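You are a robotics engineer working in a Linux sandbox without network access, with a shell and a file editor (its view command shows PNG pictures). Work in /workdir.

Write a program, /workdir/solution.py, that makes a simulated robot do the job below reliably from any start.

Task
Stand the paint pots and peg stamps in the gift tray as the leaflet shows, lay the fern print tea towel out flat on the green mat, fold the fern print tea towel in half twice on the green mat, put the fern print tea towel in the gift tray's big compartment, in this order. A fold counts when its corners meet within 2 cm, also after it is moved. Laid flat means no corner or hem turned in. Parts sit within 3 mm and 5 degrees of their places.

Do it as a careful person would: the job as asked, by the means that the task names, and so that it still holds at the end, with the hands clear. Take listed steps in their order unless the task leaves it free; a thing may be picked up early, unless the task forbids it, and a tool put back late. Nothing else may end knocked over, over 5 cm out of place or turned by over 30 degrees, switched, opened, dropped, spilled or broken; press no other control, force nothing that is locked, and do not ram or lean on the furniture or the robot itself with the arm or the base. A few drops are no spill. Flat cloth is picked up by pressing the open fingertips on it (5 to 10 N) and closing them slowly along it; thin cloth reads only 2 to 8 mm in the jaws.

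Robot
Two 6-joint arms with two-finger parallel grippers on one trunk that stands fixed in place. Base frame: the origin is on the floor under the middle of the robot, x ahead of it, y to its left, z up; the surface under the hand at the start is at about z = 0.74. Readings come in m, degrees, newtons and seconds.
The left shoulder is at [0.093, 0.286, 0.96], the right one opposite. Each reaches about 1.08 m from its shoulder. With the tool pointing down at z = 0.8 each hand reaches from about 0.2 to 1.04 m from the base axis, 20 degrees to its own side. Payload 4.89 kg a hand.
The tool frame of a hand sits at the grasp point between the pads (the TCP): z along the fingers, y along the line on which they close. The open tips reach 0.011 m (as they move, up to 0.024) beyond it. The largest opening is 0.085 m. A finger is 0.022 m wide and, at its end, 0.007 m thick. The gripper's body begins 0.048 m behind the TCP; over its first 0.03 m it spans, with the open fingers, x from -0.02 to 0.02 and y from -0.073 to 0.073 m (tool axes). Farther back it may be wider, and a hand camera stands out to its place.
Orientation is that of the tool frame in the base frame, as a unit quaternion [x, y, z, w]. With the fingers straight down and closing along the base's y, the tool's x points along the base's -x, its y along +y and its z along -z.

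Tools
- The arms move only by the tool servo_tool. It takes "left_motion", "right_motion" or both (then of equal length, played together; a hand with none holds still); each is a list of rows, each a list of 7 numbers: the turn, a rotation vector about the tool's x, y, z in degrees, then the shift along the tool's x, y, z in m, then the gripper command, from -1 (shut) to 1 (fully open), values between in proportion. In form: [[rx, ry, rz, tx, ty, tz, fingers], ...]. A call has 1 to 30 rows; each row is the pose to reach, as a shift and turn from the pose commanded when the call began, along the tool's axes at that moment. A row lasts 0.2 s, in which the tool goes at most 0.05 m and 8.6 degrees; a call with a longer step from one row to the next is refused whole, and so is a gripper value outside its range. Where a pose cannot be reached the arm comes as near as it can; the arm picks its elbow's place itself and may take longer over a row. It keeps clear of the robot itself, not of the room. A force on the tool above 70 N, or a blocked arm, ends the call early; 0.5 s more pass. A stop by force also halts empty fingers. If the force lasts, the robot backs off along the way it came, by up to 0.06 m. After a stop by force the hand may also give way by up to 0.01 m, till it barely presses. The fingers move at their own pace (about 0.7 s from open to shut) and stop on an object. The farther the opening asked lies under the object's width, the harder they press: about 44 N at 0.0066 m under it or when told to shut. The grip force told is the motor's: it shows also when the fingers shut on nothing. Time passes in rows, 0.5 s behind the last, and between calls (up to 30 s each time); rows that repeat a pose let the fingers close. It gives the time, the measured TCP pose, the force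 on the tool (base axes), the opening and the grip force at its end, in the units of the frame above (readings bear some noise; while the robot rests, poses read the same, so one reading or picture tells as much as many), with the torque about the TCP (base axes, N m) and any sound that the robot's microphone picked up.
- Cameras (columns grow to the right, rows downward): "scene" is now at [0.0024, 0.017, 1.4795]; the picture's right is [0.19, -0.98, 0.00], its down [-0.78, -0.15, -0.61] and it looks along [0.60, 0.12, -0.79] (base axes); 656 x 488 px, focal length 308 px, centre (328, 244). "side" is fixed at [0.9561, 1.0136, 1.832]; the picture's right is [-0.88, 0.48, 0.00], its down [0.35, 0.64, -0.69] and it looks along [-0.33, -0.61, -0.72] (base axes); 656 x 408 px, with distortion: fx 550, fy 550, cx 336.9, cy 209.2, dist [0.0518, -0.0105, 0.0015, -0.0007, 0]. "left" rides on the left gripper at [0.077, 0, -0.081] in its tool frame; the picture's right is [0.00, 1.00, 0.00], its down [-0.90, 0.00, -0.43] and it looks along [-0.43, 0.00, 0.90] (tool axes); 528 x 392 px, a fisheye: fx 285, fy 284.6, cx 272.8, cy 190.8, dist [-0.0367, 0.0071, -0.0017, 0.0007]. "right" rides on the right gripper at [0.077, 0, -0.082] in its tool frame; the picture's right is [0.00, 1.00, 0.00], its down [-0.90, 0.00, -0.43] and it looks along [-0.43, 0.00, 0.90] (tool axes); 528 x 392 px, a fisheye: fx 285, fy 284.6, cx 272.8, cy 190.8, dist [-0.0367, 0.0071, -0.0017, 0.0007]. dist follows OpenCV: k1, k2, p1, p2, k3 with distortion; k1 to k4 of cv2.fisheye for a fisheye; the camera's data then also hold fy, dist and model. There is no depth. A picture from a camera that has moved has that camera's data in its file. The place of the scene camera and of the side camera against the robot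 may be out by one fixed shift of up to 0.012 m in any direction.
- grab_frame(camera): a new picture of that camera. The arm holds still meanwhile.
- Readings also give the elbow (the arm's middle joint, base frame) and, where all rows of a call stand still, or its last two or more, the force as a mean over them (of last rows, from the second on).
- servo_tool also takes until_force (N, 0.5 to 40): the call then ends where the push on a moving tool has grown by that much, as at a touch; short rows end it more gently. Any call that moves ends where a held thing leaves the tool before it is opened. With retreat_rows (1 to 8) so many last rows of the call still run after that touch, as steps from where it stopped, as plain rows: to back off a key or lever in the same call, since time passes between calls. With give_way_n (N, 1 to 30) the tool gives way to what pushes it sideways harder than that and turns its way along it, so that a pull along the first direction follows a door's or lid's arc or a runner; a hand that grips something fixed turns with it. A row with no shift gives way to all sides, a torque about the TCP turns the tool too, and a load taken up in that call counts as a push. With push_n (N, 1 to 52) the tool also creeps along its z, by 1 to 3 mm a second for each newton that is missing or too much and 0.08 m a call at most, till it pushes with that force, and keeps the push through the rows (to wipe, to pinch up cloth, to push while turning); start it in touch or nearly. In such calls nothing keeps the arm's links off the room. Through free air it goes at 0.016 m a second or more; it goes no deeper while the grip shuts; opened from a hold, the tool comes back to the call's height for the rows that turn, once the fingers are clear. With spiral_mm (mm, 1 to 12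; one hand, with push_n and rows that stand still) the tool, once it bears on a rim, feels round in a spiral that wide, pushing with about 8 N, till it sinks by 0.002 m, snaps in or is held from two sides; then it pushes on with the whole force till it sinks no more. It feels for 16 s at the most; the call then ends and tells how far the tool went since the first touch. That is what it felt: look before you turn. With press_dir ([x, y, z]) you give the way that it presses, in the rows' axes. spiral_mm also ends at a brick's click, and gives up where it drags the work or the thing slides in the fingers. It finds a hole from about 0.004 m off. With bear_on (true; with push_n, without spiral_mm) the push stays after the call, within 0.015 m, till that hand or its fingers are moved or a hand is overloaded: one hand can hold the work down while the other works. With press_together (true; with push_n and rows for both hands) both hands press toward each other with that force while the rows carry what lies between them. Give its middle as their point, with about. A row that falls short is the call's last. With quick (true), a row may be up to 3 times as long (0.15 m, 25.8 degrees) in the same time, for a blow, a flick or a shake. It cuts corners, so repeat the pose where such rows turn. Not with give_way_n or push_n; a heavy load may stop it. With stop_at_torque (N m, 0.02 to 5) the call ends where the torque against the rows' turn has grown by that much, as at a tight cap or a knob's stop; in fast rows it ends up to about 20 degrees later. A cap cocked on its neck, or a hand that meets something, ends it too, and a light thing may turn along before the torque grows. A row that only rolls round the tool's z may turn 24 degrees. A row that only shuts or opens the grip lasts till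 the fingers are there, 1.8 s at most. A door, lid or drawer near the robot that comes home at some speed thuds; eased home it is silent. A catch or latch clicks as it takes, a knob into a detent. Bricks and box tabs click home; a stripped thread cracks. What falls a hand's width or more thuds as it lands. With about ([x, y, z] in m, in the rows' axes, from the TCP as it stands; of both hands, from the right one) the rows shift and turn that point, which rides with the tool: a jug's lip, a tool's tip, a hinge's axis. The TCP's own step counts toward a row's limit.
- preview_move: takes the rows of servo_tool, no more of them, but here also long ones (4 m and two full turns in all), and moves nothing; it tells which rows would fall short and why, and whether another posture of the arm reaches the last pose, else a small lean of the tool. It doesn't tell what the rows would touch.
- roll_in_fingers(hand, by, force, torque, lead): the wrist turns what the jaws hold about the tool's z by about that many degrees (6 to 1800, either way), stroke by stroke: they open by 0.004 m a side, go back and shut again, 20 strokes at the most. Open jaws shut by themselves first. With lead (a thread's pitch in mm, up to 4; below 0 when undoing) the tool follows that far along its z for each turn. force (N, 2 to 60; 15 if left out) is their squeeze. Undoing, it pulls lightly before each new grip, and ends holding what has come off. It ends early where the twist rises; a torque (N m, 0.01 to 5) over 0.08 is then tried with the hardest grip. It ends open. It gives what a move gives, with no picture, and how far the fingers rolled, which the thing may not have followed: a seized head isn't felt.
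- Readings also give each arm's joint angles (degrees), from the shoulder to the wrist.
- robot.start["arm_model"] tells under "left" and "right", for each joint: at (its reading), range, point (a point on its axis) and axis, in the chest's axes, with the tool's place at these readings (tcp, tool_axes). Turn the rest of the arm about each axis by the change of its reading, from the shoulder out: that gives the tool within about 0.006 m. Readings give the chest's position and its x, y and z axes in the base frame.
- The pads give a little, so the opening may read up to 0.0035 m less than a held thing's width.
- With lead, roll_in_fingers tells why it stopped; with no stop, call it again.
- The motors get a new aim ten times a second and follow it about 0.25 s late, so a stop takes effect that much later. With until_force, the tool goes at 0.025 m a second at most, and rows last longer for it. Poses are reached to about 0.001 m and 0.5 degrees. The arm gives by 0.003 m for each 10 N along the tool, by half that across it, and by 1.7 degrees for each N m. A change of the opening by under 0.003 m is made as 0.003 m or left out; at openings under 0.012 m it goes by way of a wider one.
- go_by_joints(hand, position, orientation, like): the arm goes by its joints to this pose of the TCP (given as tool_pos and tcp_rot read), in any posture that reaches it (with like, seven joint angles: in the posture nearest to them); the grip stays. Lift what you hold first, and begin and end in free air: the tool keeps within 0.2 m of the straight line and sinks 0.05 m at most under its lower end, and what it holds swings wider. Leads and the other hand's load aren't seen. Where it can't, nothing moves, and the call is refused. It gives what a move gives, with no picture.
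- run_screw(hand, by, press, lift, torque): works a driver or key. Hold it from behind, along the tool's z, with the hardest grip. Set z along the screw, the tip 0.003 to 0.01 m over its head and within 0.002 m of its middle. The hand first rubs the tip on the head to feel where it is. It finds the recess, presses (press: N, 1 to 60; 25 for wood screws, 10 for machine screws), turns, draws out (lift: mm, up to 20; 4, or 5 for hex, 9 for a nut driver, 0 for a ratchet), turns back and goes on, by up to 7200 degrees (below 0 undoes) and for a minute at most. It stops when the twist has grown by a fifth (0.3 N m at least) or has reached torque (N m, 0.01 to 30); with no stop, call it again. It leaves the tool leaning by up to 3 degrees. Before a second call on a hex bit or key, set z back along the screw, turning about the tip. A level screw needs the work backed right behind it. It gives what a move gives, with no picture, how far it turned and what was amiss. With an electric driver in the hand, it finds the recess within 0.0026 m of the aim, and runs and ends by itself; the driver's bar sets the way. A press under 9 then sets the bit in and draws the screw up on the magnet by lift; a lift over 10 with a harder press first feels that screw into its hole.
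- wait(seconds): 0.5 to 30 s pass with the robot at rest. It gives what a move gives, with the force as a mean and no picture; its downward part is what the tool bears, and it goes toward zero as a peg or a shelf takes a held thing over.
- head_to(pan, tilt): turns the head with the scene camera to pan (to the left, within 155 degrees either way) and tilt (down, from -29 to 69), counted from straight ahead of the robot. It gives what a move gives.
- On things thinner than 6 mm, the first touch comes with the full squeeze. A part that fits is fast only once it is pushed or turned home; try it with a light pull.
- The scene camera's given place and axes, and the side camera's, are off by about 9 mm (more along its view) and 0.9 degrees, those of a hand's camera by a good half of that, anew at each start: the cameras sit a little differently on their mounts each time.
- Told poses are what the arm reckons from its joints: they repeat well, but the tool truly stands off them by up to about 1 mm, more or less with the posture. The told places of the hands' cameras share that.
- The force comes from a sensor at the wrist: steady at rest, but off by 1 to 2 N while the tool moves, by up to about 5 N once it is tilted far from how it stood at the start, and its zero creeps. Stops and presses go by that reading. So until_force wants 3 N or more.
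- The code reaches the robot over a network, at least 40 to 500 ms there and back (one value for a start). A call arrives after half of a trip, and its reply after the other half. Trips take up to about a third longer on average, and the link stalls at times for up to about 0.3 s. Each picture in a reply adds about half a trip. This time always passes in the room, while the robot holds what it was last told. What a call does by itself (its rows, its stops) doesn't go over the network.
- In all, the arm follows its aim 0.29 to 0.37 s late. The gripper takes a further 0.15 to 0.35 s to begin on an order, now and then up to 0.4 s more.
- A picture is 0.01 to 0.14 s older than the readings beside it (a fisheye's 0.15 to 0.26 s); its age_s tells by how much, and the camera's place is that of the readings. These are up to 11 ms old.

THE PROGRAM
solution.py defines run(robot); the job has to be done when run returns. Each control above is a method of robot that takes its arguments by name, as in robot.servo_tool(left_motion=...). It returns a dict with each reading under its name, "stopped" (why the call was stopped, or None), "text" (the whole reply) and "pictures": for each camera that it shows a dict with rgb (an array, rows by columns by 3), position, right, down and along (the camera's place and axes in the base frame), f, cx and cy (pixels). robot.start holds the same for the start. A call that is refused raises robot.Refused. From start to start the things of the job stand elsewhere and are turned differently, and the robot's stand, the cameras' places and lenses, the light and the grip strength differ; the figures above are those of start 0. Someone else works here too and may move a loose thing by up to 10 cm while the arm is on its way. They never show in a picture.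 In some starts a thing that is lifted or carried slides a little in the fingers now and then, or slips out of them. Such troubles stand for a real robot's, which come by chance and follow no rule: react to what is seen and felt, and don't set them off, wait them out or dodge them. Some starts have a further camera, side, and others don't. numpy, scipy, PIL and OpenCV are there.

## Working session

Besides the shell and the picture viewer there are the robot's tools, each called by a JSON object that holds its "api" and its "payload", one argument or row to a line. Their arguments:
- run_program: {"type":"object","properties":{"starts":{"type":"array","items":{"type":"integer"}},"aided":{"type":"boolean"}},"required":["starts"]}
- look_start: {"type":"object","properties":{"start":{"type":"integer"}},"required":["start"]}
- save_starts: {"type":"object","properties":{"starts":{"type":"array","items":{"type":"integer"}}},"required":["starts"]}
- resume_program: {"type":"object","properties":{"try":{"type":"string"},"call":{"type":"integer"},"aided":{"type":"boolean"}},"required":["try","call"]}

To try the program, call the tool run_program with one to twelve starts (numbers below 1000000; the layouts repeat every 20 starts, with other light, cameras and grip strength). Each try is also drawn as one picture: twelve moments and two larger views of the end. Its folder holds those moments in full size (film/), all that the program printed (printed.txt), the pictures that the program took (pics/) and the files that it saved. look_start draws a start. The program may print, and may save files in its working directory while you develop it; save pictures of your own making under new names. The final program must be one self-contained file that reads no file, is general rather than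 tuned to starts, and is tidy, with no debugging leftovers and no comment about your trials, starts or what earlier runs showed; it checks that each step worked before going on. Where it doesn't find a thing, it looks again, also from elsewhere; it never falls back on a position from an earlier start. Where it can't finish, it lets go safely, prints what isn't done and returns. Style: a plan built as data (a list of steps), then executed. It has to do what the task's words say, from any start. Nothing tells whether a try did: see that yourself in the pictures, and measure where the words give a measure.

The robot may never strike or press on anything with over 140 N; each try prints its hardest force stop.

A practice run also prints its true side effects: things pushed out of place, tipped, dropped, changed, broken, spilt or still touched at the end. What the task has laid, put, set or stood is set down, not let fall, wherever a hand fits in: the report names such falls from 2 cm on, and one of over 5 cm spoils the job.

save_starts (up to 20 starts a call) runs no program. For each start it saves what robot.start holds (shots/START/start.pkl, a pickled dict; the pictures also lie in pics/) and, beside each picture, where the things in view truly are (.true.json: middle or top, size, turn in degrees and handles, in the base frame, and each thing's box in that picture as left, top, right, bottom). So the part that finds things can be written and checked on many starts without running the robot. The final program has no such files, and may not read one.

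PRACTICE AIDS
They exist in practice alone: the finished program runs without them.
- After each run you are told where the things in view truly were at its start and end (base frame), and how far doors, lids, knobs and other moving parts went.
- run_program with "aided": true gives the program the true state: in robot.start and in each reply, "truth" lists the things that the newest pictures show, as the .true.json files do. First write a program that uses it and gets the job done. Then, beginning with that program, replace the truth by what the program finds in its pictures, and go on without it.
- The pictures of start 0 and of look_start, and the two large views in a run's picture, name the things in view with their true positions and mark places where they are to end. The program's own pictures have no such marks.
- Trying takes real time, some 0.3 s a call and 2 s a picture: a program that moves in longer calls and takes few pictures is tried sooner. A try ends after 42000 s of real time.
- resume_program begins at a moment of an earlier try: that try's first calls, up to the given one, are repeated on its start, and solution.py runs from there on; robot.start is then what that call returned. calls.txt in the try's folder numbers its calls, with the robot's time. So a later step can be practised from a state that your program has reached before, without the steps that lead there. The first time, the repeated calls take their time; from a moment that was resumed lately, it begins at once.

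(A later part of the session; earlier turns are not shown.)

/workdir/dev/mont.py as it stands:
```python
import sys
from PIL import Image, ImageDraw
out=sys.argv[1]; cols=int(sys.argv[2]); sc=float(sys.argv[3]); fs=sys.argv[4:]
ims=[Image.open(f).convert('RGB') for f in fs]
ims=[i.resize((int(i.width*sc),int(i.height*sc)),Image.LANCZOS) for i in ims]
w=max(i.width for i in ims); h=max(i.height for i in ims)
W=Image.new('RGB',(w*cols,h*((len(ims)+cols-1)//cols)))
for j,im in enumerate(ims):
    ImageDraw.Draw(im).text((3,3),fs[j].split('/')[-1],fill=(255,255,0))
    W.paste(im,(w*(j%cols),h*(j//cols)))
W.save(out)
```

```bash
cd /workdir && grep -n -m60 "" runs/053_start26/log.txt | sed -n 18,60p | grep -v " pic " | cut -c1-230; echo; n=$(grep -n "fingers missed" runs/053_start37/log.txt | head -1 | cut -d: -f1); sed -n "$((n-42)),$((n+16))p" runs/053_start37/log.txt | cut -c1-200 | grep -v "stop: stopped in row .* touch"
```

```text
18:[  33.8 c20] pass_on (right, <teal pot S [ 786. -298.  771.] err [-1.   0.5  0.4] tilt 0>, 10)
19:[  49.8 c25]    stop: stopped in row 8 (right hand): touch  ([0.6677, 0.1659, 0.7873], [-0.1, 0.1, 0.0], 0.0356)
20:[  53.0 c27] hover (left, teal pot)
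22:[  60.4 c30]    hover -> (<teal pot S [668. 166. 762.] err [ 0.2 -0.1  0.4] tilt 0>, 0)
23:[  60.4 c30] insert (<teal pot S [668. 166. 762.] err [ 0.2 -0.1  0.4] tilt 0>, 0)
24:[  60.4 c30] seating (teal pot, 0)
25:[  60.4 c30]    seating -> (0, 12)
26:[  65.7 c32] sight_hole (<teal pot S [668. 166. 762.] err [ 0.2 -0.1 -0.6] tilt 0>, arr(3, 3), 0.7872)
28:[  71.4 c34]    sight_hole -> [966.9 521.3]
29:[  74.0 c35]    torque [-91.3 -99.4 -10. ] [-0.2, 1.3, -1.4] [967.8 521.1 816.1]
30:[  75.6 c36]    stop: stopped in row 3 (left hand): touch  ([0.9678, 0.5221, 0.8154], [-0.5, 1.5, -0.6], 0.0356)
31:[  77.2 c37]    torque [-172.8   -8.9  -60. ] [-0.4, 4.3, 5.5] [968.7 522.2 815.2]
32:[  79.1 c38]    torque [-151.9  -39.4  -40. ] [-0.2, 1.1, -0.5] [968.8 520.6 816.5]
33:[  80.7 c39]    stop: stopped in row 4 (left hand): touch  ([0.9691, 0.5219, 0.8152], [0.0, 3.2, 0.0], 0.0356)
34:[  82.3 c40]    torque [-222.2   25.9  -60. ] [-0.3, 4.5, 5.1] [969.4 522.  815. ]
35:[  84.2 c41]    torque [-145.  -138.3  -70. ] [-0.6, 3.5, 0.2] [969.6 520.3 816.3]
36:[  85.8 c42]    stop: stopped in row 4 (left hand): touch  ([0.9696, 0.521, 0.8157], [0.3, 2.4, 0.0], 0.0356)
37:[  87.5 c43]    torque [-181.6   61.7 -100. ] [-0.6, 4.7, 5.7] [970.6 521.4 814.8]
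38:[  89.3 c44]    torque [-147.7  -20.6  -20. ] [0.2, 0.8, -1.9] [971.  519.2 816.4]
39:[  90.9 c45]    stop: stopped in row 4 (left hand): touch  ([0.9708, 0.5201, 0.814], [0.3, 1.4, -1.4], 0.0356)
40:[  92.6 c46]    torque [-52.6  34.7 -70. ] [0.1, 2.6, 4.0] [971.5 520.  813. ]
41:[  94.5 c47]    torque [-110.7   19.4  -10. ] [0.2, 1.5, -1.3] [971.8 517.1 815.8]
42:[  96.1 c48]    stop: stopped in row 3 (left hand): touch  ([0.9719, 0.5184, 0.8142], [-0.1, 1.7, -0.9], 0.0356)
43:[  97.8 c49]    torque [-87.3   9.4 -60. ] [0.2, 2.7, 3.8] [972.9 518.4 812.3]
44:[  99.7 c50]    torque [-191.9 -147.7  -60. ] [-0.8, 1.1, -1.4] [970.8 515.2 816.1]
45:[ 101.2 c51]    stop: stopped in row 3 (left hand): touch  ([0.9711, 0.5162, 0.815], [0.2, 1.5, -0.8], 0.0356)
46:[ 102.8 c52]    torque [-118.6  103.6  -60. ] [0.5, 4.0, 5.0] [972.2 516.4 814.5]
47:[ 106.3 c54]    stop: stopped in row 4 (left hand): touch  ([0.9717, 0.5143, 0.8161], [-0.4, 3.0, 0.8], 0.0356)
49:[ 111.4 c58] is_seated (teal pot, p015_left)
50:[ 111.4 c58]    is_seated -> False
51:[ 111.4 c58]    insert -> False
52:[ 111.4 c58] hover (right, teal pot)
53:[ 111.4 c58] hover (right, teal pot)
54:[ 111.4 c58] hover (right, teal pot)
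55:[ 111.4 c58] hover (right, teal pot)
56:[ 111.4 c58] hover (right, teal pot)
57:[ 111.4 c58] hover (right, teal pot)
58:[ 111.4 c58] hover (right, teal pot)
59:[ 111.4 c58] hover (right, teal pot)
60:[ 111.4 c58] hover (right, teal pot)

[ 149.0 c81]    pic p025_left
[ 150.6 c83]    pic p026_left
[ 150.6 c83]    hover -> (<yellow pot L178 [651. 199. 758.] err [-0.1 -0.1 -0.3] tilt 90>, -0.8322)
[ 150.6 c83] turn_over (<yellow pot L178 [651. 199. 758.] err [-0.1 -0.1 -0.3] tilt 90>)
[ 166.6 c91] hover (left, yellow pot)
[ 169.7 c93]    pic p027_left
[ 169.7 c93]    hover -> (<yellow pot S [650. 199. 762.] err [-0.8  0.1  0.4] tilt 0>, 0)
[ 169.7 c93] insert (<yellow pot S [650. 199. 762.] err [-0.8  0.1  0.4] tilt 0>, 0)
[ 169.7 c93] seating (yellow pot, 0)
[ 169.7 c93]    seating -> (-45, 0)
[ 174.3 c95] sight_hole (<yellow pot S [650. 199. 762.] err [-0.8  0.1 -0.6] tilt 0>, arr(3, 3), 0.7872)
[ 178.2 c97]    pic p028_left
[ 178.2 c97]    sight_hole -> [659.5 465.8]
[ 180.4 c98]    torque [ 0.  -4.7 10. ] [-0.1, 0.0, 0.1] [660.1 466.1 818.1]
[ 184.0 c100]    torque [ 64.1 118.3   0. ] [0.6, -0.3, 0.3] [659.6 466.  798.8]
[ 185.6 c101]    torque [ 118.3 -108.3   10. ] [-0.6, -0.6, -0.3] [660.6 465.  810.8]
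[ 188.4 c103]    torque [  32.4 -131.    10. ] [-4.9, -0.9, 7.6] [660.6 465.  806.6]
[ 189.9 c104]    torque [ 19.4 -44.1   0. ] [-0.3, -0.2, -0.6] [661.2 466.2 808.3]
[ 192.6 c106]    torque [ 44.1 -63.    0. ] [-0.7, -0.3, 5.2] [661.  466.2 806.9]
[ 194.2 c107]    torque [54.1 74.1  0. ] [0.3, -0.3, -1.2] [659.8 465.7 809.8]
[ 197.0 c109]    torque [-77.7   5.3   0. ] [-0.1, 0.8, 0.1] [659.8 464.9 799.5]
[ 198.6 c110]    torque [133.  -44.1   0. ] [-0.3, -0.7, -0.7] [659.5 466.8 810.8]
[ 201.5 c112]    torque [-115.1   67.7   10. ] [0.8, -1.8, 0.7] [659.4 466.6 804.5]
[ 203.0 c113]    torque [ 78.9 -19.4  10. ] [-0.2, -0.4, -0.3] [660.  468.4 810.2]
[ 205.9 c115]    torque [123.   66.4  20. ] [-0.5, -0.7, 5.3] [660.2 468.1 807.2]
[ 212.8 c121]    pic p029_left
[ 212.8 c121] is_seated (yellow pot, p029_left)
[ 212.8 c121]    is_seated -> False
[ 212.8 c121]    insert -> False
[ 212.8 c121] hover (left, yellow pot)
[ 214.2 c123]    pic p030_left
[ 216.4 c125]    pic p031_left
[ 216.4 c125]    hover -> (<yellow pot S [642. 463. 768.] err [-10.7  -1.9  -4.6] tilt 43>, -20)
[ 216.4 c125] pass_on (left, <yellow pot S [642. 463. 768.] err [-10.7  -1.9  -4.6] tilt 43>, -20)
[ 220.0 c127] pass_on TROUBLE the fingers missed the yellow pot
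[ 226.8 c132]    pic p032_left
[ 226.8 c132] search (yellow pot)
[ 229.3 c134]    pic p033_left
[ 231.3 c136]    pic p034_left
[ 231.3 c136] hover (left, yellow pot)
[ 234.4 c138]    pic p035_left
[ 234.4 c138]    hover -> (<yellow pot S [644. 461. 768.] err [-9.  -2.2 -4.6] tilt 41>, -20)
[ 234.4 c138] pass_on (left, <yellow pot S [644. 461. 768.] err [-9.  -2.2 -4.6] tilt 41>, -20)
[ 238.0 c140] pass_on TROUBLE the fingers missed the yellow pot
[ 245.9 c145]    pic p036_left
[ 245.9 c145] search (yellow pot)
[ 249.3 c147]    pic p037_left
[ 252.2 c149]    pic p038_left
[ 252.2 c149] hover (left, yellow pot)
```

```bash
cd /workdir && python dev/mont.py dev/m.png 3 0.9 runs/053_start37/p031_left.png runs/053_start37/p035_left.png $(ls runs/053_start23/$(grep -B3 -m1 "TROUBLE the fingers missed" runs/053_start23/log.txt | head -0; grep -m1 -B6 "TROUBLE the fingers missed" runs/053_start23/log.txt | grep -o "p[0-9]*_[a-z]*" | tail -1).png); n=$(grep -n "fingers missed" runs/053_start23/log.txt | head -1 | cut -d: -f1); sed -n "$((n-28)),$((n+1))p" runs/053_start23/log.txt | cut -c1-170 | grep -v "stop: stopped in row .* touch\| pic "; grep -B12 -m1 "TROUBLE the blue pot's hole" runs/053_start23/log.txt | cut -c1-170
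```

```text
[ 363.3 c203]    torque [ 35.3 -62.4  10. ] [-2.4, 0.1, 6.0] [749.9 363.2 805.8]
[ 364.8 c204]    torque [-68.7  34.7  10. ] [0.1, 0.4, 0.1] [749.9 363.  807.5]
[ 367.4 c206]    torque [-54.1  98.7  10. ] [0.4, 0.3, 0.2] [749.5 362.6 798.4]
[ 368.9 c207]    torque [ 14.7  44.7 -10. ] [0.1, -0.1, -0.2] [751.3 362.5 810. ]
[ 371.4 c209]    torque [-39.4 -40.3   0. ] [-1.5, 0.2, 6.4] [751.  362.7 806.6]
[ 372.9 c210]    torque [ 74.1  10.  -20. ] [0.0, -0.3, 0.1] [749.9 363.3 808.9]
[ 375.6 c212]    torque [-10.   44.7 -10. ] [0.1, 0.0, -0.2] [749.6 363.1 802.8]
[ 377.1 c213]    torque [34.7 34.7  0. ] [0.1, -0.1, -0.3] [750.6 364.2 810.1]
[ 379.8 c215]    torque [24.7 29.1 40. ] [-1.3, -0.1, 6.9] [750.5 364.1 806.2]
[ 385.9 c221] is_seated (green stamp, p055_left)
[ 385.9 c221]    is_seated -> False
[ 385.9 c221]    insert -> False
[ 385.9 c221] hover (left, green stamp)
[ 387.3 c223] hover (left, green stamp)
[ 395.8 c227] hover (left, green stamp)
[ 399.3 c229]    hover -> (<green stamp UPSIDE [739. 353. 768.] err [-9.2 -6.8 -2.1] tilt 54>, 0)
[ 399.3 c229] pass_on (left, <green stamp UPSIDE [739. 353. 768.] err [-9.2 -6.8 -2.1] tilt 54>, 0)
[ 402.5 c231] pass_on TROUBLE the fingers missed the green stamp
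[ 227.6 c126] insert (<blue pot S [681. 115. 762.] err [-0.4 -1.2  0.4] tilt 0>, 0)
[ 227.6 c126] seating (blue pot, 0)
[ 227.6 c126]    seating -> (30, 0)
[ 231.9 c128] sight_hole (<blue pot S [681. 115. 762.] err [-0.4 -1.2 -0.6] tilt 0>, arr(3, 3), 0.7872)
[ 238.4 c130]    pic p034_left
[ 241.7 c132]    pic p035_left
[ 245.3 c134]    pic p036_left
[ 247.8 c136]    pic p037_left
[ 251.4 c138]    pic p038_left
[ 254.0 c140]    pic p039_left
[ 257.6 c142]    pic p040_left
[ 260.1 c144]    pic p041_left
[ 260.1 c144] sight_hole TROUBLE the blue pot's hole isn't to be seen
```

View /workdir/dev/m.png

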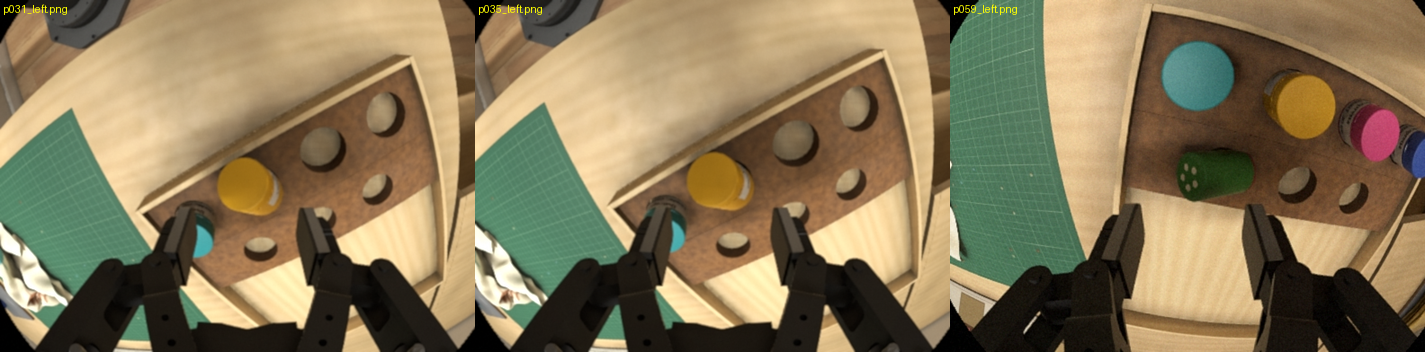

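```bash
cd /workdir && cat dev/lib.py | head -30; cat src/f_tray.py | sed -n 1,89p; python dev/mont.py dev/m.png 3 0.9 runs/053_start23/p03{4,5,6}_left.png
```

```text
import sys, json, glob, pickle, time
sys.path.insert(0,'/workdir/dev')
from PIL import Image
def load_src(names, g):
    for n in names: exec(compile(open(f'/workdir/src/{n}.py').read(), n, 'exec'), g)
import numpy as np
def raw(f):
    c=json.load(open(f.replace('.png','.json'))); c['rgb']=np.array(Image.open(f).convert('RGB')); return c
def getpic(g,f,mount=None,bal=None):
    d=raw(f); p=g['Picture'](d,mount if mount is not None else (np.array(d['mount']) if 'mount' in d else None),bal if bal is not None else (np.array(d['balance']) if 'balance' in d else None))
    if 'tcp' in d: p.hide_gripper(np.array(d['tcp']),np.array(d['tcp_axes']),d['width'])
    return p
# ---------------------------------------------------------------- finding the tray

INSERT_TOP = TABLE + 0.02
TRAY_FLOOR = TABLE + 0.006
TRAY_RIM = TABLE + 0.028
TRAY_HALF = np.array([0.13, 0.16])
COMPARTMENT = np.array([0.0, -0.06])
COMPARTMENT_HALF = np.array([0.125, 0.095])
PLAY = 0.001  # by how much a hole's radius exceeds its part's

# the leaflet's plan: each part's hole in the tray's axes, seen from above with the insert at the top
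HOLES = {
    "teal pot": (-0.09, 0.124), "yellow pot": (-0.03, 0.124), "pink pot": (0.03, 0.124), "blue pot": (0.09, 0.124),
    "green stamp": (-0.06, 0.064), "red stamp": (0.0, 0.064), "black stamp": (0.06, 0.064)}


class Tray(Mat):
    """The gift tray; its own y axis points from the big compartment to the insert."""

    def __init__(self, centre, yaw):
        super().__init__(centre, yaw, TRAY_HALF, TRAY_RIM)

    def hole(self, name):
        return self.point(HOLES[name])


def sight_tray(pictures, around):
    """The tray, roughly, from the pattern of its brown insert, or None."""
    chart = Chart(around, 0.42, 0.004)
    brown, seen = 0.0, 0.0
    for picture in pictures:
        red, green, blue = np.moveaxis(chart.view(picture, smooth(picture), INSERT_TOP), -1, 0)
        clear = chart.view(picture, picture.clear.astype(np.float32), INSERT_TOP)
        brown = brown + clear * np.clip((red / (green + 1) - 1.18) / 0.14, 0, 1) * (blue < green) * (red < 1.8 * green)
        seen = seen + clear
    brown = np.where(seen > 0.5, brown / np.maximum(seen, 0.5), 0.3).astype(np.float32)
    patch = Chart([0, 0], 0.17, chart.cell)
    best, found = 0.45, None
    for yaw in range(0, 360, 4):
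        local = Tray([0, 0], yaw).local(patch.points)
        inside = (np.abs(local) < [0.125, 0.06]).all(-1)
        solid = inside.copy()
        for name, hole in HOLES.items():
            solid &= np.linalg.norm(local + [0, 0.095] - hole, axis=-1) > PARTS[name][0][0]
        plain = (np.abs(local - [0, -0.02]) < [0.133, 0.088]).all(-1) & ~solid
        pattern = (solid / solid.sum() - 0.5 * (plain & inside) / (plain & inside).sum()
                   - 0.5 * (plain & ~inside) / (plain & ~inside).sum())
        _, score, _, corner = cv2.minMaxLoc(cv2.matchTemplate(brown, pattern.astype(np.float32), cv2.TM_CCORR))
        if score > best:
            best, found = score, Tray(chart.point(corner) + 0.17 - Tray([0, 0], yaw).point([0, 0.095]), yaw)
    return found


def fit_tray(tray, picture, empty):
    """The tray fitted to the rims of the empty holes, and for each one in view the share of its rim that fits."""
    image = np.ascontiguousarray(smooth(picture, 0.6)[..., 1])
    spokes = np.array([direction(a) for a in range(0, 360, 6)])
    clear = picture.clear.astype(np.float32)
    empty = [n for n in empty if picture.sample(clear, picture.project(at(tray.hole(n) + 0.015 * spokes, INSERT_TOP))).mean() > 0.8]
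    shares = {}
    for reach in (7, 4, 2, 2):
        rows, gaps, names = [], [], []
        for name in empty:
            centre, radius = tray.hole(name), PARTS[name][0][0] + PLAY
            rim = at(centre + radius * spokes, INSERT_TOP)
            beyond = np.linalg.norm(picture.on_plane(picture.project(rim), TRAY_FLOOR) - centre, axis=1) - radius
            floor = at(centre + (radius - 0.0003) * spokes, TRAY_FLOOR + 0.0005)
            for points, keep, sign in ((rim, beyond < -0.001, -1), (floor, beyond > 0.001, -1), (rim, beyond > 0.003, 1)):
                keep = keep & (picture.sample(clear, picture.project(points)) > 0.99)
                if keep.any() and (sign < 0 or reach < 4):
                    pixels, _, rise = find_edges(picture, sign * image, points[keep], at(spokes[keep], 0.0), reach)
                    offset = picture.on_plane(pixels, points[0, 2]) - points[keep, :2]
                    good = rise > 4 + 0.06 * picture.sample(image, pixels)
                    gaps.append((offset * spokes[keep]).sum(1)[good] * 1000)
                    rows.append(np.c_[spokes[keep], spokes[keep] @ left_of(centre - tray.centre), np.full(keep.sum(), sign * 0.001)][good] * 1000)
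                    names += [name if sign < 0 else ""] * good.sum()
        if len(names) < 20:
            return tray, {}
        rows, gaps = np.concatenate(rows), np.concatenate(gaps)
        weights = np.ones(len(gaps))
        for _ in range(10):
            change = np.linalg.solve(rows.T * weights @ rows + np.diag([1e3, 1e3, 2e3, 10]), rows.T * weights @ gaps)
            weights = 1 / (1 + ((gaps - rows @ change) / (0.12 * reach)) ** 2)
        tray = Tray(tray.centre + change[:2], tray.yaw + np.degrees(change[2]))
        fits = np.abs(gaps - rows @ change) < 0.6
        shares = {name: float((fits & (np.array(names) == name)).sum() / len(spokes)) for name in empty}
    return tray, shares
```

View /workdir/dev/m.png

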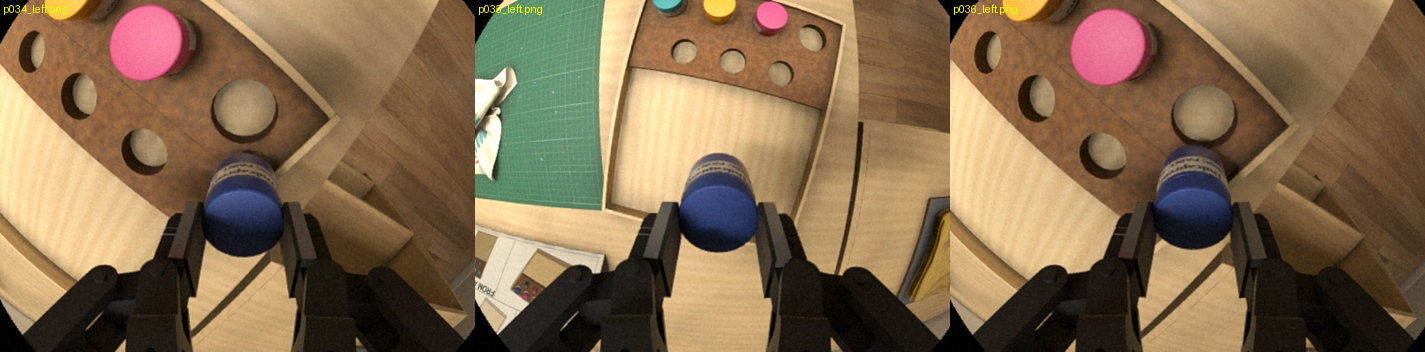

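```bash
cd /workdir && wc -l src/*.py && cat src/h_pack.py
```

```text
    88 src/a_head.py
    72 src/b_camera.py
    85 src/base0.py
   147 src/c_rig.py
   151 src/d_mat.py
   211 src/e_parts.py
    89 src/f_tray.py
    89 src/g_bench.py
   386 src/h_pack.py
   168 src/i_towel.py
   325 src/j_cloth.py
   173 src/k_spread.py
   116 src/l_fold.py
    45 src/m_plan.py
    57 src/z_dev.py
    99 src/z_dev2.py
  2301 total
# ---------------------------------------------------------------- standing the parts in the tray

BITE = 0.02  # how far the fingertips reach down a standing part
LEANS = (-50.0, 40.0)  # the tool's pitch before and after it turns a part over by a right angle
SIGHTING = 0.038  # how far beyond its hole a part is held while the hole is measured
SKIM = 0.012  # how far a carried part clears what is under it
SWEEP = (("right", (0.02, -0.4), (0.04, -0.27)), ("right", (0.04, -0.1), (0.02, 0.04)),
         ("left", (0.04, 0.12), (0.02, 0.26)), ("left", (0.04, 0.4), (0.02, 0.54)),
         ("right", (-0.1, -0.5), (0.1, -0.52)), ("right", (-0.1, -0.2), (0.12, -0.18)))


def cheapest_path(chart, cost, start, goal):
    """The cheapest way over a chart, as a smooth line of closely spaced points."""
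    cells = np.arange(cost.size).reshape(cost.shape)
    pairs = [(cells[:, :-1], cells[:, 1:], 1.0), (cells[:-1], cells[1:], 1.0),
             (cells[:-1, :-1], cells[1:, 1:], 1.414), (cells[:-1, 1:], cells[1:, :-1], 1.414)]
    first, second = (np.concatenate([pair[k].ravel() for pair in pairs]) for k in (0, 1))
    lengths = np.concatenate([np.full(pair[0].size, pair[2]) for pair in pairs])
    graph = coo_matrix((lengths * (cost.flat[first] + cost.flat[second]), (first, second)), (cost.size,) * 2)
    following = csgraph.dijkstra(graph, False, chart.lookup(cells, goal), return_predecessors=True)[1]
    path = [chart.lookup(cells, start)]
    while following[path[-1]] >= 0:
        path.append(following[path[-1]])
    points = np.r_[[start] * 6, chart.points.reshape(-1, 2)[path[1:-1]], [goal] * 6]
    return ndimage.gaussian_filter1d(points, 1.3, axis=0, mode="nearest")


class Packer:
    """Gets the parts upright, hands them from the right hand to the left by way of the mat, and seats them."""

    def __init__(self, bench):
        self.bench, self.rig = bench, bench.rig
        self.chart = self.covered = self.relay = None

    def levels(self, spot):
        """The (height, depth in a hole) that a part may rest at, at a spot; none off the table."""
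        mat, tray = self.bench.mat, self.bench.tray
        ahead, aside = mat.local(spot)
        if not -0.23 < ahead < 0.26 or abs(aside) > 0.7:
            return []
        if (np.abs(tray.local(spot)) < tray.half).all():
            on_insert = tray.local(spot)[1] > 0.03
            return [(INSERT_TOP, 0.0), (TRAY_FLOOR, INSERT_TOP - TRAY_FLOOR)] if on_insert else [(TRAY_FLOOR, 0.0)]
        return [(TABLE, 0.0)] + [(TABLE + BOARD, 0.0)] * int(aside < 0.01 - mat.half[1])

    def notice(self, pictures):
        """Notes the loose parts that the pictures show, and gives their names."""
        bench, seen = self.bench, []
        for name in PARTS:
            if name not in bench.packed:
                taken = [bench.loose[n].centre[:2] for n in seen] + [bench.tray.hole(n) for n in bench.packed]
                part = sight_part(name, pictures, lambda spot: self.levels(spot) * all(distance(spot, t) > 0.024 for t in taken),
                                  bench.loose.get(name))
                if part is not None:
                    bench.loose[name] = part
                    seen.append(name)
        return seen

    def search(self, name):
        """Looks the table over, beginning where the part was last known."""
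        bench = self.bench
        last = bench.loose.pop(name, None)
        sweep = list(SWEEP)
        if last is not None:
            sweep.sort(key=lambda view: distance(bench.mat.point(np.mean(view[1:], axis=0)), last.centre[:2]))
        for hand, *spots in sweep:
            if name in self.notice([bench.look(hand, bench.mat.point(spot)) for spot in spots]):
                return
        raise Trouble(f"the {name} isn't to be seen")

    def find_tray(self):
        bench, pictures = self.bench, []
        for spot in ((0.0, 0.42), (0.06, 0.52), (-0.08, 0.36)):
            pictures.append(bench.look("left", bench.mat.point(spot), 0.34))
            bench.tray = sight_tray(pictures, bench.mat.point([0, 0.4]))
            if bench.tray is not None:
                return
        raise Trouble("the tray isn't to be seen")

    def obstacles(self, but):
        """(middle, radius) of the other parts."""
        bench = self.bench
        circles = [(p.centre[:2], p.radius + 0.009 * p.lying) for n, p in bench.loose.items() if n != but]
        return circles + [(bench.tray.hole(n), PARTS[n][0][0]) for n in bench.packed if n != but]

    def finger_room(self, name, spot, yaw):
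        """The least gap between the other parts and the fingers, opened round this part."""
        inner = PARTS[name][0][0] + 0.009
        gaps = [0.012]
        for middle, radius in self.obstacles(name):
            along, across = np.abs((middle - spot) @ turn("z", yaw)[:2, :2])
            gaps.append(np.hypot(max(along - 0.011, 0), max(across - inner - 0.013, inner - across, 0)) - radius)
        return min(gaps)

    def best_yaw(self, hand, name, spot, yaws, pitch=0.0, beyond=0.0):
        """The yaw with most room for fingers and arm at a spot, or None where the hand can't get there."""
        def merit(yaw):
            places = at(spot, TABLE + 0.03), at(spot, CRUISE), at(spot + beyond * direction(yaw), CRUISE)
            room = min(self.rig.room(hand, place, tool(yaw, pitch)) for place in places)
            return self.finger_room(name, spot, yaw) - 2e-5 * abs(yaw) - (room < 4)

        yaw = max(yaws, key=merit)
        return yaw if merit(yaw) > -0.5 else None

    def grasp_yaw(self, hand, part):
        if part.lying:
            yaws = [y for y in (wrap(heading(part.axis)), wrap(heading(-part.axis))) if abs(y) < 120]
        else:
            yaws = range(-90, 91, 10)
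        return self.best_yaw(hand, part.name, part.centre[:2], yaws)

    def hover(self, hand, name):
        """Brings the hand over the part and measures it from there; None if it isn't as it was."""
        bench, rig = self.bench, self.rig
        for _ in range(4):
            known = bench.loose[name]
            yaw = self.grasp_yaw(hand, known)
            if yaw is None:
                return None
            bench.travel(hand, at(known.centre, known.centre[2] + known.rise + 0.055), tool(yaw), 2 * known.radius + 0.018)
            picture = rig.picture(hand)
            if name not in self.notice([picture]):
                self.search(name)
                return None
            part = bench.loose[name]
            if part.lying != known.lying:
                return None
            turned = abs(wrap(heading(part.axis) - yaw, 180)) if part.lying else 0
            if distance(part.centre, known.centre) < 0.014 and turned < 15 and (
                    self.finger_room(name, part.centre[:2], yaw) > 0.002 or self.grasp_yaw(hand, part) == yaw):
                return top_end(part, picture), yaw
        return None

    def take(self, hand, part, place, axes):
        """Comes in along the fingers, grips the part and checks that it is held."""
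        rig = self.rig
        back = np.clip((rig.aim[hand][0][2] - place[2]) / -axes[2, 2], 0.04, 0.08)
        if rig.go(hand, (place - back * axes[:, 2], axes), (place,), step=0.02, rest=1):
            raise Trouble(f"the way to the {part.name} is blocked")
        rig.grip(hand, 2 * part.radius - 0.006)
        if abs(rig.width(hand) - 2 * part.radius + 0.001) > 0.0035:
            raise Trouble(f"the fingers missed the {part.name}")

    def heights(self, name):
        """Per cell of the chart, how high a carried part has to be to clear what is there."""
        bench, points = self.bench, self.chart.points
        heights = np.where(bench.mat.local(points)[..., 1] < 0.04 - bench.mat.half[1], BOARD, 0.0)
        heights[(np.abs(bench.tray.local(points)) < bench.tray.half + 0.04).all(-1)] = TRAY_RIM - TABLE
        for middle, radius in self.obstacles(name):
            heights[np.linalg.norm(points - middle, axis=-1) < radius + 0.036] = BOARD + POT[1]
        heights[ndimage.distance_transform_edt(~self.covered) * self.chart.cell < 0.03] = 0.075
        return heights

    def carry(self, hand, part, goal, axes, foot):
        """Carries the part low round what is in the way; foot is the TCP's height with the part on the table."""
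        rig, (start, start_axes) = self.rig, self.rig.aim[hand]
        heights = self.heights(part.name)
        brink = np.maximum(np.abs(self.bench.mat.local(self.chart.points)[..., 0]) - 0.13, 0)
        path = cheapest_path(self.chart, 1 + 100 * heights + 1500 * brink ** 2, start[:2], goal)
        levels = ndimage.maximum_filter1d(self.chart.lookup(heights, path), 5)
        steps = np.r_[0, np.cumsum(np.linalg.norm(np.diff(path, axis=0), axis=1))]
        levels = (levels - 1.2 * np.abs(steps[:, None] - steps)).max(1) + foot + SKIM
        picks = np.searchsorted(steps, np.linspace(0, steps[-1], 2 + int(steps[-1] / 0.025))[1:-1]).tolist() + [-1]
        poses = [(at(path[k], levels[k]), between(start_axes, axes, (n + 1) / len(picks))) for n, k in enumerate(picks)]
        self.bench.make_way(hand, goal)
        self.still_held(hand, part, rig.go(hand, (at(start, max(levels[0], start[2] + SKIM)),), *poses, rest=1))

    def still_held(self, hand, part, stopped):
        """Checks the hold after a move, and notes where to look for the part."""
        self.bench.loose[part.name] = Part(part.name, at(self.rig.pose(hand)[0], TABLE + part.height / 2))
        if stopped or self.rig.width(hand) < 2 * part.radius - 0.003:
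            raise Trouble(f"the {part.name} didn't get there")

    def lower(self, hand, z, force=4.0):
        """Lowers the hand gently till what it holds touches, at most to z; tells whether it touched."""
        return bool(self.rig.go(hand, (at(self.rig.aim[hand][0], z),), step=0.0025, until_force=force))

    def release(self, hand, part):
        rig = self.rig
        rig.grip(hand, 2 * part.radius + 0.016)
        place, axes = rig.aim[hand]
        rig.go(hand, (place - 0.05 * axes[:, 2],), step=0.025)

    def survey(self, name):
        """Maps what the towel covers, and keeps a bare spot on the mat where the hands pass parts on."""
        bench = self.bench
        chart = self.chart = Chart(bench.mat.centre, np.array([0.25, 0.75]), 0.008)
        local = bench.mat.local(chart.points)
        on_mat = (np.abs(local) < bench.mat.half - 0.01).all(-1)
        picture = bench.look("left", bench.mat.point([0.05, 0.04]), 0.34)
        seen = chart.view(picture, picture.clear.astype(np.float32), TABLE) > 0.99
        covered = on_mat & seen & ~is_mat(chart.view(picture, smooth(picture, 1.5), TABLE))
        self.covered = closed(largest(opened(covered, 1)), 3)
        room = ndimage.distance_transform_edt(~self.covered & (seen | ~on_mat)) * chart.cell
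        for middle, radius in self.obstacles(name):
            room = np.minimum(room, np.linalg.norm(chart.points - middle, axis=-1) - radius)
        if self.relay is not None and chart.lookup(room, self.relay) > 0.07:
            return
        merit = np.minimum(room, 0.11) - 0.15 * np.linalg.norm(local - [-0.08, 0.12], axis=-1)
        merit[(np.abs(local) > bench.mat.half - [0.08, 0.11]).any(-1)] = -1
        for index in np.argsort(-merit.ravel())[:1000:5]:
            self.relay = chart.points.reshape(-1, 2)[index]
            if all(self.rig.room(h, at(self.relay, CRUISE), tool()) > 12 for h in HANDS):
                return
        raise Trouble("there is no free spot on the mat")

    def righting_yaw(self):
        """The way a part has to lie at the relay spot for the left hand to turn it over."""
        def merit(yaw):
            poses = [(at(self.relay, z), tool(yaw, pitch)) for pitch in LEANS for z in (TABLE + 0.03, TABLE + 0.1)]
            return min([22] + [self.rig.room("left", place - 0.06 * axes[:, 2], axes) for place, axes in poses]) - 0.1 * yaw

        return max((0, 15, 30, 45, 60), key=merit)

    def pick_up(self, hand, part, yaw, pitch=0.0):
        """Takes a part from above; gives the TCP's height with the part's underside on the table."""
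        foot = TABLE + tip_reach(2 * part.radius) + (0.0115 if part.lying else part.height - BITE)
        yaw += wrap(heading(part.axis) - yaw, 180) * part.lying
        self.take(hand, part, at(part.centre, foot + part.centre[2] - part.rise - TABLE), tool(yaw, pitch))
        return foot

    def pass_on(self, hand, part, yaw):
        """Moves a part to the relay spot; a lying one is laid ready to be turned over."""
        foot = self.pick_up(hand, part, yaw)
        yaw = self.righting_yaw() if part.lying else yaw
        self.carry(hand, part, self.relay, tool(yaw), foot)
        self.lower(hand, foot - 0.006)
        self.release(hand, part)
        self.bench.loose[part.name] = Part(part.name, at(self.relay, TABLE + part.rise), at(direction(yaw), 0.0) if part.lying else UP)

    def turn_over(self, part):
        """Takes a part aslant and turns it by a right angle: a lying one upright, an upturned one on its side."""
        rig, yaw = self.rig, self.righting_yaw()
        yaw += wrap(heading(part.axis) - yaw, 180) * part.lying
        first, last = (tool(yaw, pitch) for pitch in LEANS[::-1 if part.axis[:2] @ direction(yaw) < -0.5 else 1])
        turning = last @ first.T
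        toward_hand = -unit(at(first[:, 2], 0.0))
        offset = 0.011 * toward_hand + 0.008 * UP if part.lying else 0.008 * toward_hand + 0.011 * UP
        after = Part(part.name, at(part.centre, TABLE), turning @ part.axis)
        place = after.centre + after.rise * UP + turning @ offset
        rig.go("left", (part.centre + offset - 0.075 * first[:, 2] + 0.02 * UP, first))
        self.take("left", part, part.centre + offset, first)
        stopped = rig.go("left", (part.centre + offset + 0.022 * UP,), (place + 0.016 * UP, last), rest=1)
        self.still_held("left", part, stopped)
        self.lower("left", place[2] - 0.006)
        self.release("left", part)
        rig.rise("left", TABLE + 0.11)
        self.bench.loose[part.name] = after.shifted([0, 0, after.rise, 0])

    def sight_hole(self, part, axes, foot):
        """Carries the part to just beside its hole, and measures the hole from there."""
        bench, rig, name = self.bench, self.rig, part.name
        for _ in range(4):
            self.carry("left", part, bench.tray.hole(name) + SIGHTING * direction(yaw_of(axes)), axes, foot)
            tray, shares = fit_tray(bench.tray, rig.picture("left"), [n for n in HOLES if n not in bench.packed])
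            if shares.get(name, 0) > 0.35 and np.median(list(shares.values())) > 0.2:
                moved, bench.tray = distance(tray.hole(name), bench.tray.hole(name)), tray
                if moved < 0.008:
                    return tray.hole(name)
            else:
                bench.tray = sight_tray([bench.look("left", bench.tray.centre + [0.03, 0], 0.24, opening=None)], bench.tray.centre) or bench.tray
                self.still_held("left", part, None)
        raise Trouble(f"the {name}'s hole isn't to be seen")

    def seating(self, name, yaw):
        """The tool's yaw and pitch for seating a part: a far hole is reached only with the fingers leaning out."""
        for pitch in (0.0, 12.0, 24.0):
            best = self.best_yaw("left", name, self.bench.tray.hole(name), [yaw, *range(-90, 91, 15)], pitch, SIGHTING)
            if best is not None:
                return best, pitch
        raise Trouble(f"the {name}'s hole is out of reach")

    def feel_in(self, seat):
        """Lowers the part into its hole; where it meets the rim, the torque about its foot tells on which side."""
        rig, lever = self.rig, (TRAY_FLOOR - seat) * UP
        for _ in range(6):
            place, idle = rig.aim["left"][0], rig.torque("left", lever)
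            self.lower("left", seat - 0.005)
            height = rig.pose("left")[0][2]
            if height < seat + 0.006:
                return
            rig.go("left", (None,), rest=2, push_n=6)
            aside = 0.0012 * unit(np.cross(rig.torque("left", lever) - idle, UP))
            rig.go("left", (at(place, height + 0.005),), (at(place + aside, height + 0.005),), rest=2)
        self.lower("left", seat - 0.005)

    def insert(self, part, yaw):
        """Takes a standing part with the left hand and seats it in its hole; tells whether it sits there."""
        bench, rig, name = self.bench, self.rig, part.name
        last_yaw, pitch = self.seating(name, yaw)
        foot = self.pick_up("left", part, yaw, pitch)
        hole, seat = self.sight_hole(part, tool(last_yaw, pitch), foot), foot + TRAY_FLOOR - TABLE
        stopped = rig.go("left", (at(hole, rig.aim["left"][0][2]),), (at(hole, seat + 0.026),), step=0.02, rest=2)
        self.still_held("left", part, stopped)
        self.feel_in(seat)
        self.release("left", part)
        bench.loose[name] = self.seated(name)
        rig.go("left", (at(hole + 0.015 * direction(last_yaw), TRAY_FLOOR + part.height + 0.06),), rest=1)
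        return self.is_seated(name, rig.picture("left"))

    def seated(self, name):
        return Part(name, at(self.bench.tray.hole(name), TRAY_FLOOR + PARTS[name][0][1] / 2), UP, INSERT_TOP - TRAY_FLOOR)

    def is_seated(self, name, picture):
        part, share = fit_edges(self.seated(name), [picture])
        score, area = cover(part, picture, colour_votes(picture, name))
        return share > 0.45 and score > 0.1 * area and distance(part.centre, self.seated(name).centre) < 0.003

    def advance(self, name):
        """Does the next thing that the part needs; tells whether it is in its hole now."""
        bench = self.bench
        if name not in bench.loose:
            self.search(name)
        known = bench.loose[name]
        hand = "left" if bench.mat.local(known.centre)[1] > -0.1 and self.grasp_yaw("left", known) is not None else "right"
        sight = self.hover(hand, name)
        if sight is None:
            return False
        part, yaw = sight
        upright = part.axis[2] > 0.5
        if upright and part.sunk and distance(part.centre[:2], bench.tray.hole(name)) < 0.004:
            return True
        if hand == "left" and upright and not (np.abs(bench.tray.local(part.centre)) < bench.tray.half).all():
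            return self.insert(part, yaw)
        askew = part.lying and abs(wrap(heading(part.axis) - self.righting_yaw(), 180)) > 15
        if hand == "left" and distance(part.centre[:2], self.relay) < 0.03 and not askew:
            self.turn_over(part)
        else:
            self.pass_on(hand, part, yaw)
        return False

    def pack(self, name):
        """Stands one part in its hole."""
        bench = self.bench
        if bench.tray is None:
            self.find_tray()
        self.survey(name)
        for _ in range(20):
            try:
                if self.advance(name):
                    bench.packed.append(name)
                    del bench.loose[name]
                    return
            except Trouble as trouble:
                print(f"{trouble}; looking again")
                bench.let_go()
                self.survey(name)
                self.search(name)
        raise Trouble(f"the {name} isn't in its hole")

    def find_packed(self):
        """Finds the tray anew by the parts that stand in it, and gives their places."""
        bench = self.bench

        def levels(spot):
            return [(TRAY_FLOOR, INSERT_TOP - TRAY_FLOOR)] * (distance(spot, insert) < 0.22)

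        def misfit(pose):
            return np.concatenate([Tray(pose[:2], np.degrees(pose[2])).hole(name) - spot for name, spot in spots.items()])

        insert = bench.tray.point([0, 0.095])
        for height, aside in ((0.18, 0.0), (0.26, -0.05), (0.26, 0.05)):
            picture = bench.look("left", insert + [0, aside], height)
            parts = [sight_part(name, [picture], levels, self.seated(name)) for name in bench.packed]
            spots = {part.name: part.centre[:2] for part in parts if part is not None and not part.lying}
            if len(spots) > 3:
                pose = least_squares(misfit, [*bench.tray.centre, np.radians(bench.tray.yaw)], loss="soft_l1", f_scale=0.001).x
                if np.median(np.abs(misfit(pose))) < 0.002:
                    bench.tray = Tray(pose[:2], np.degrees(pose[2]))
                    return spots
        raise Trouble("the parts in the tray aren't to be seen")

    def review(self):
        """Makes sure that all parts sit in their holes, and sets right those that don't."""
        bench = self.bench
        spots = self.find_packed()
        for name in list(bench.packed):
            hole = bench.tray.hole(name)
            if (name not in spots or distance(spots[name], hole) > 0.003) and not self.is_seated(name, bench.look("left", hole, 0.13)):
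                bench.packed.remove(name)
                bench.loose[name] = self.seated(name)
        for name in HOLES:
            if name not in bench.packed:
                self.pack(name)
```

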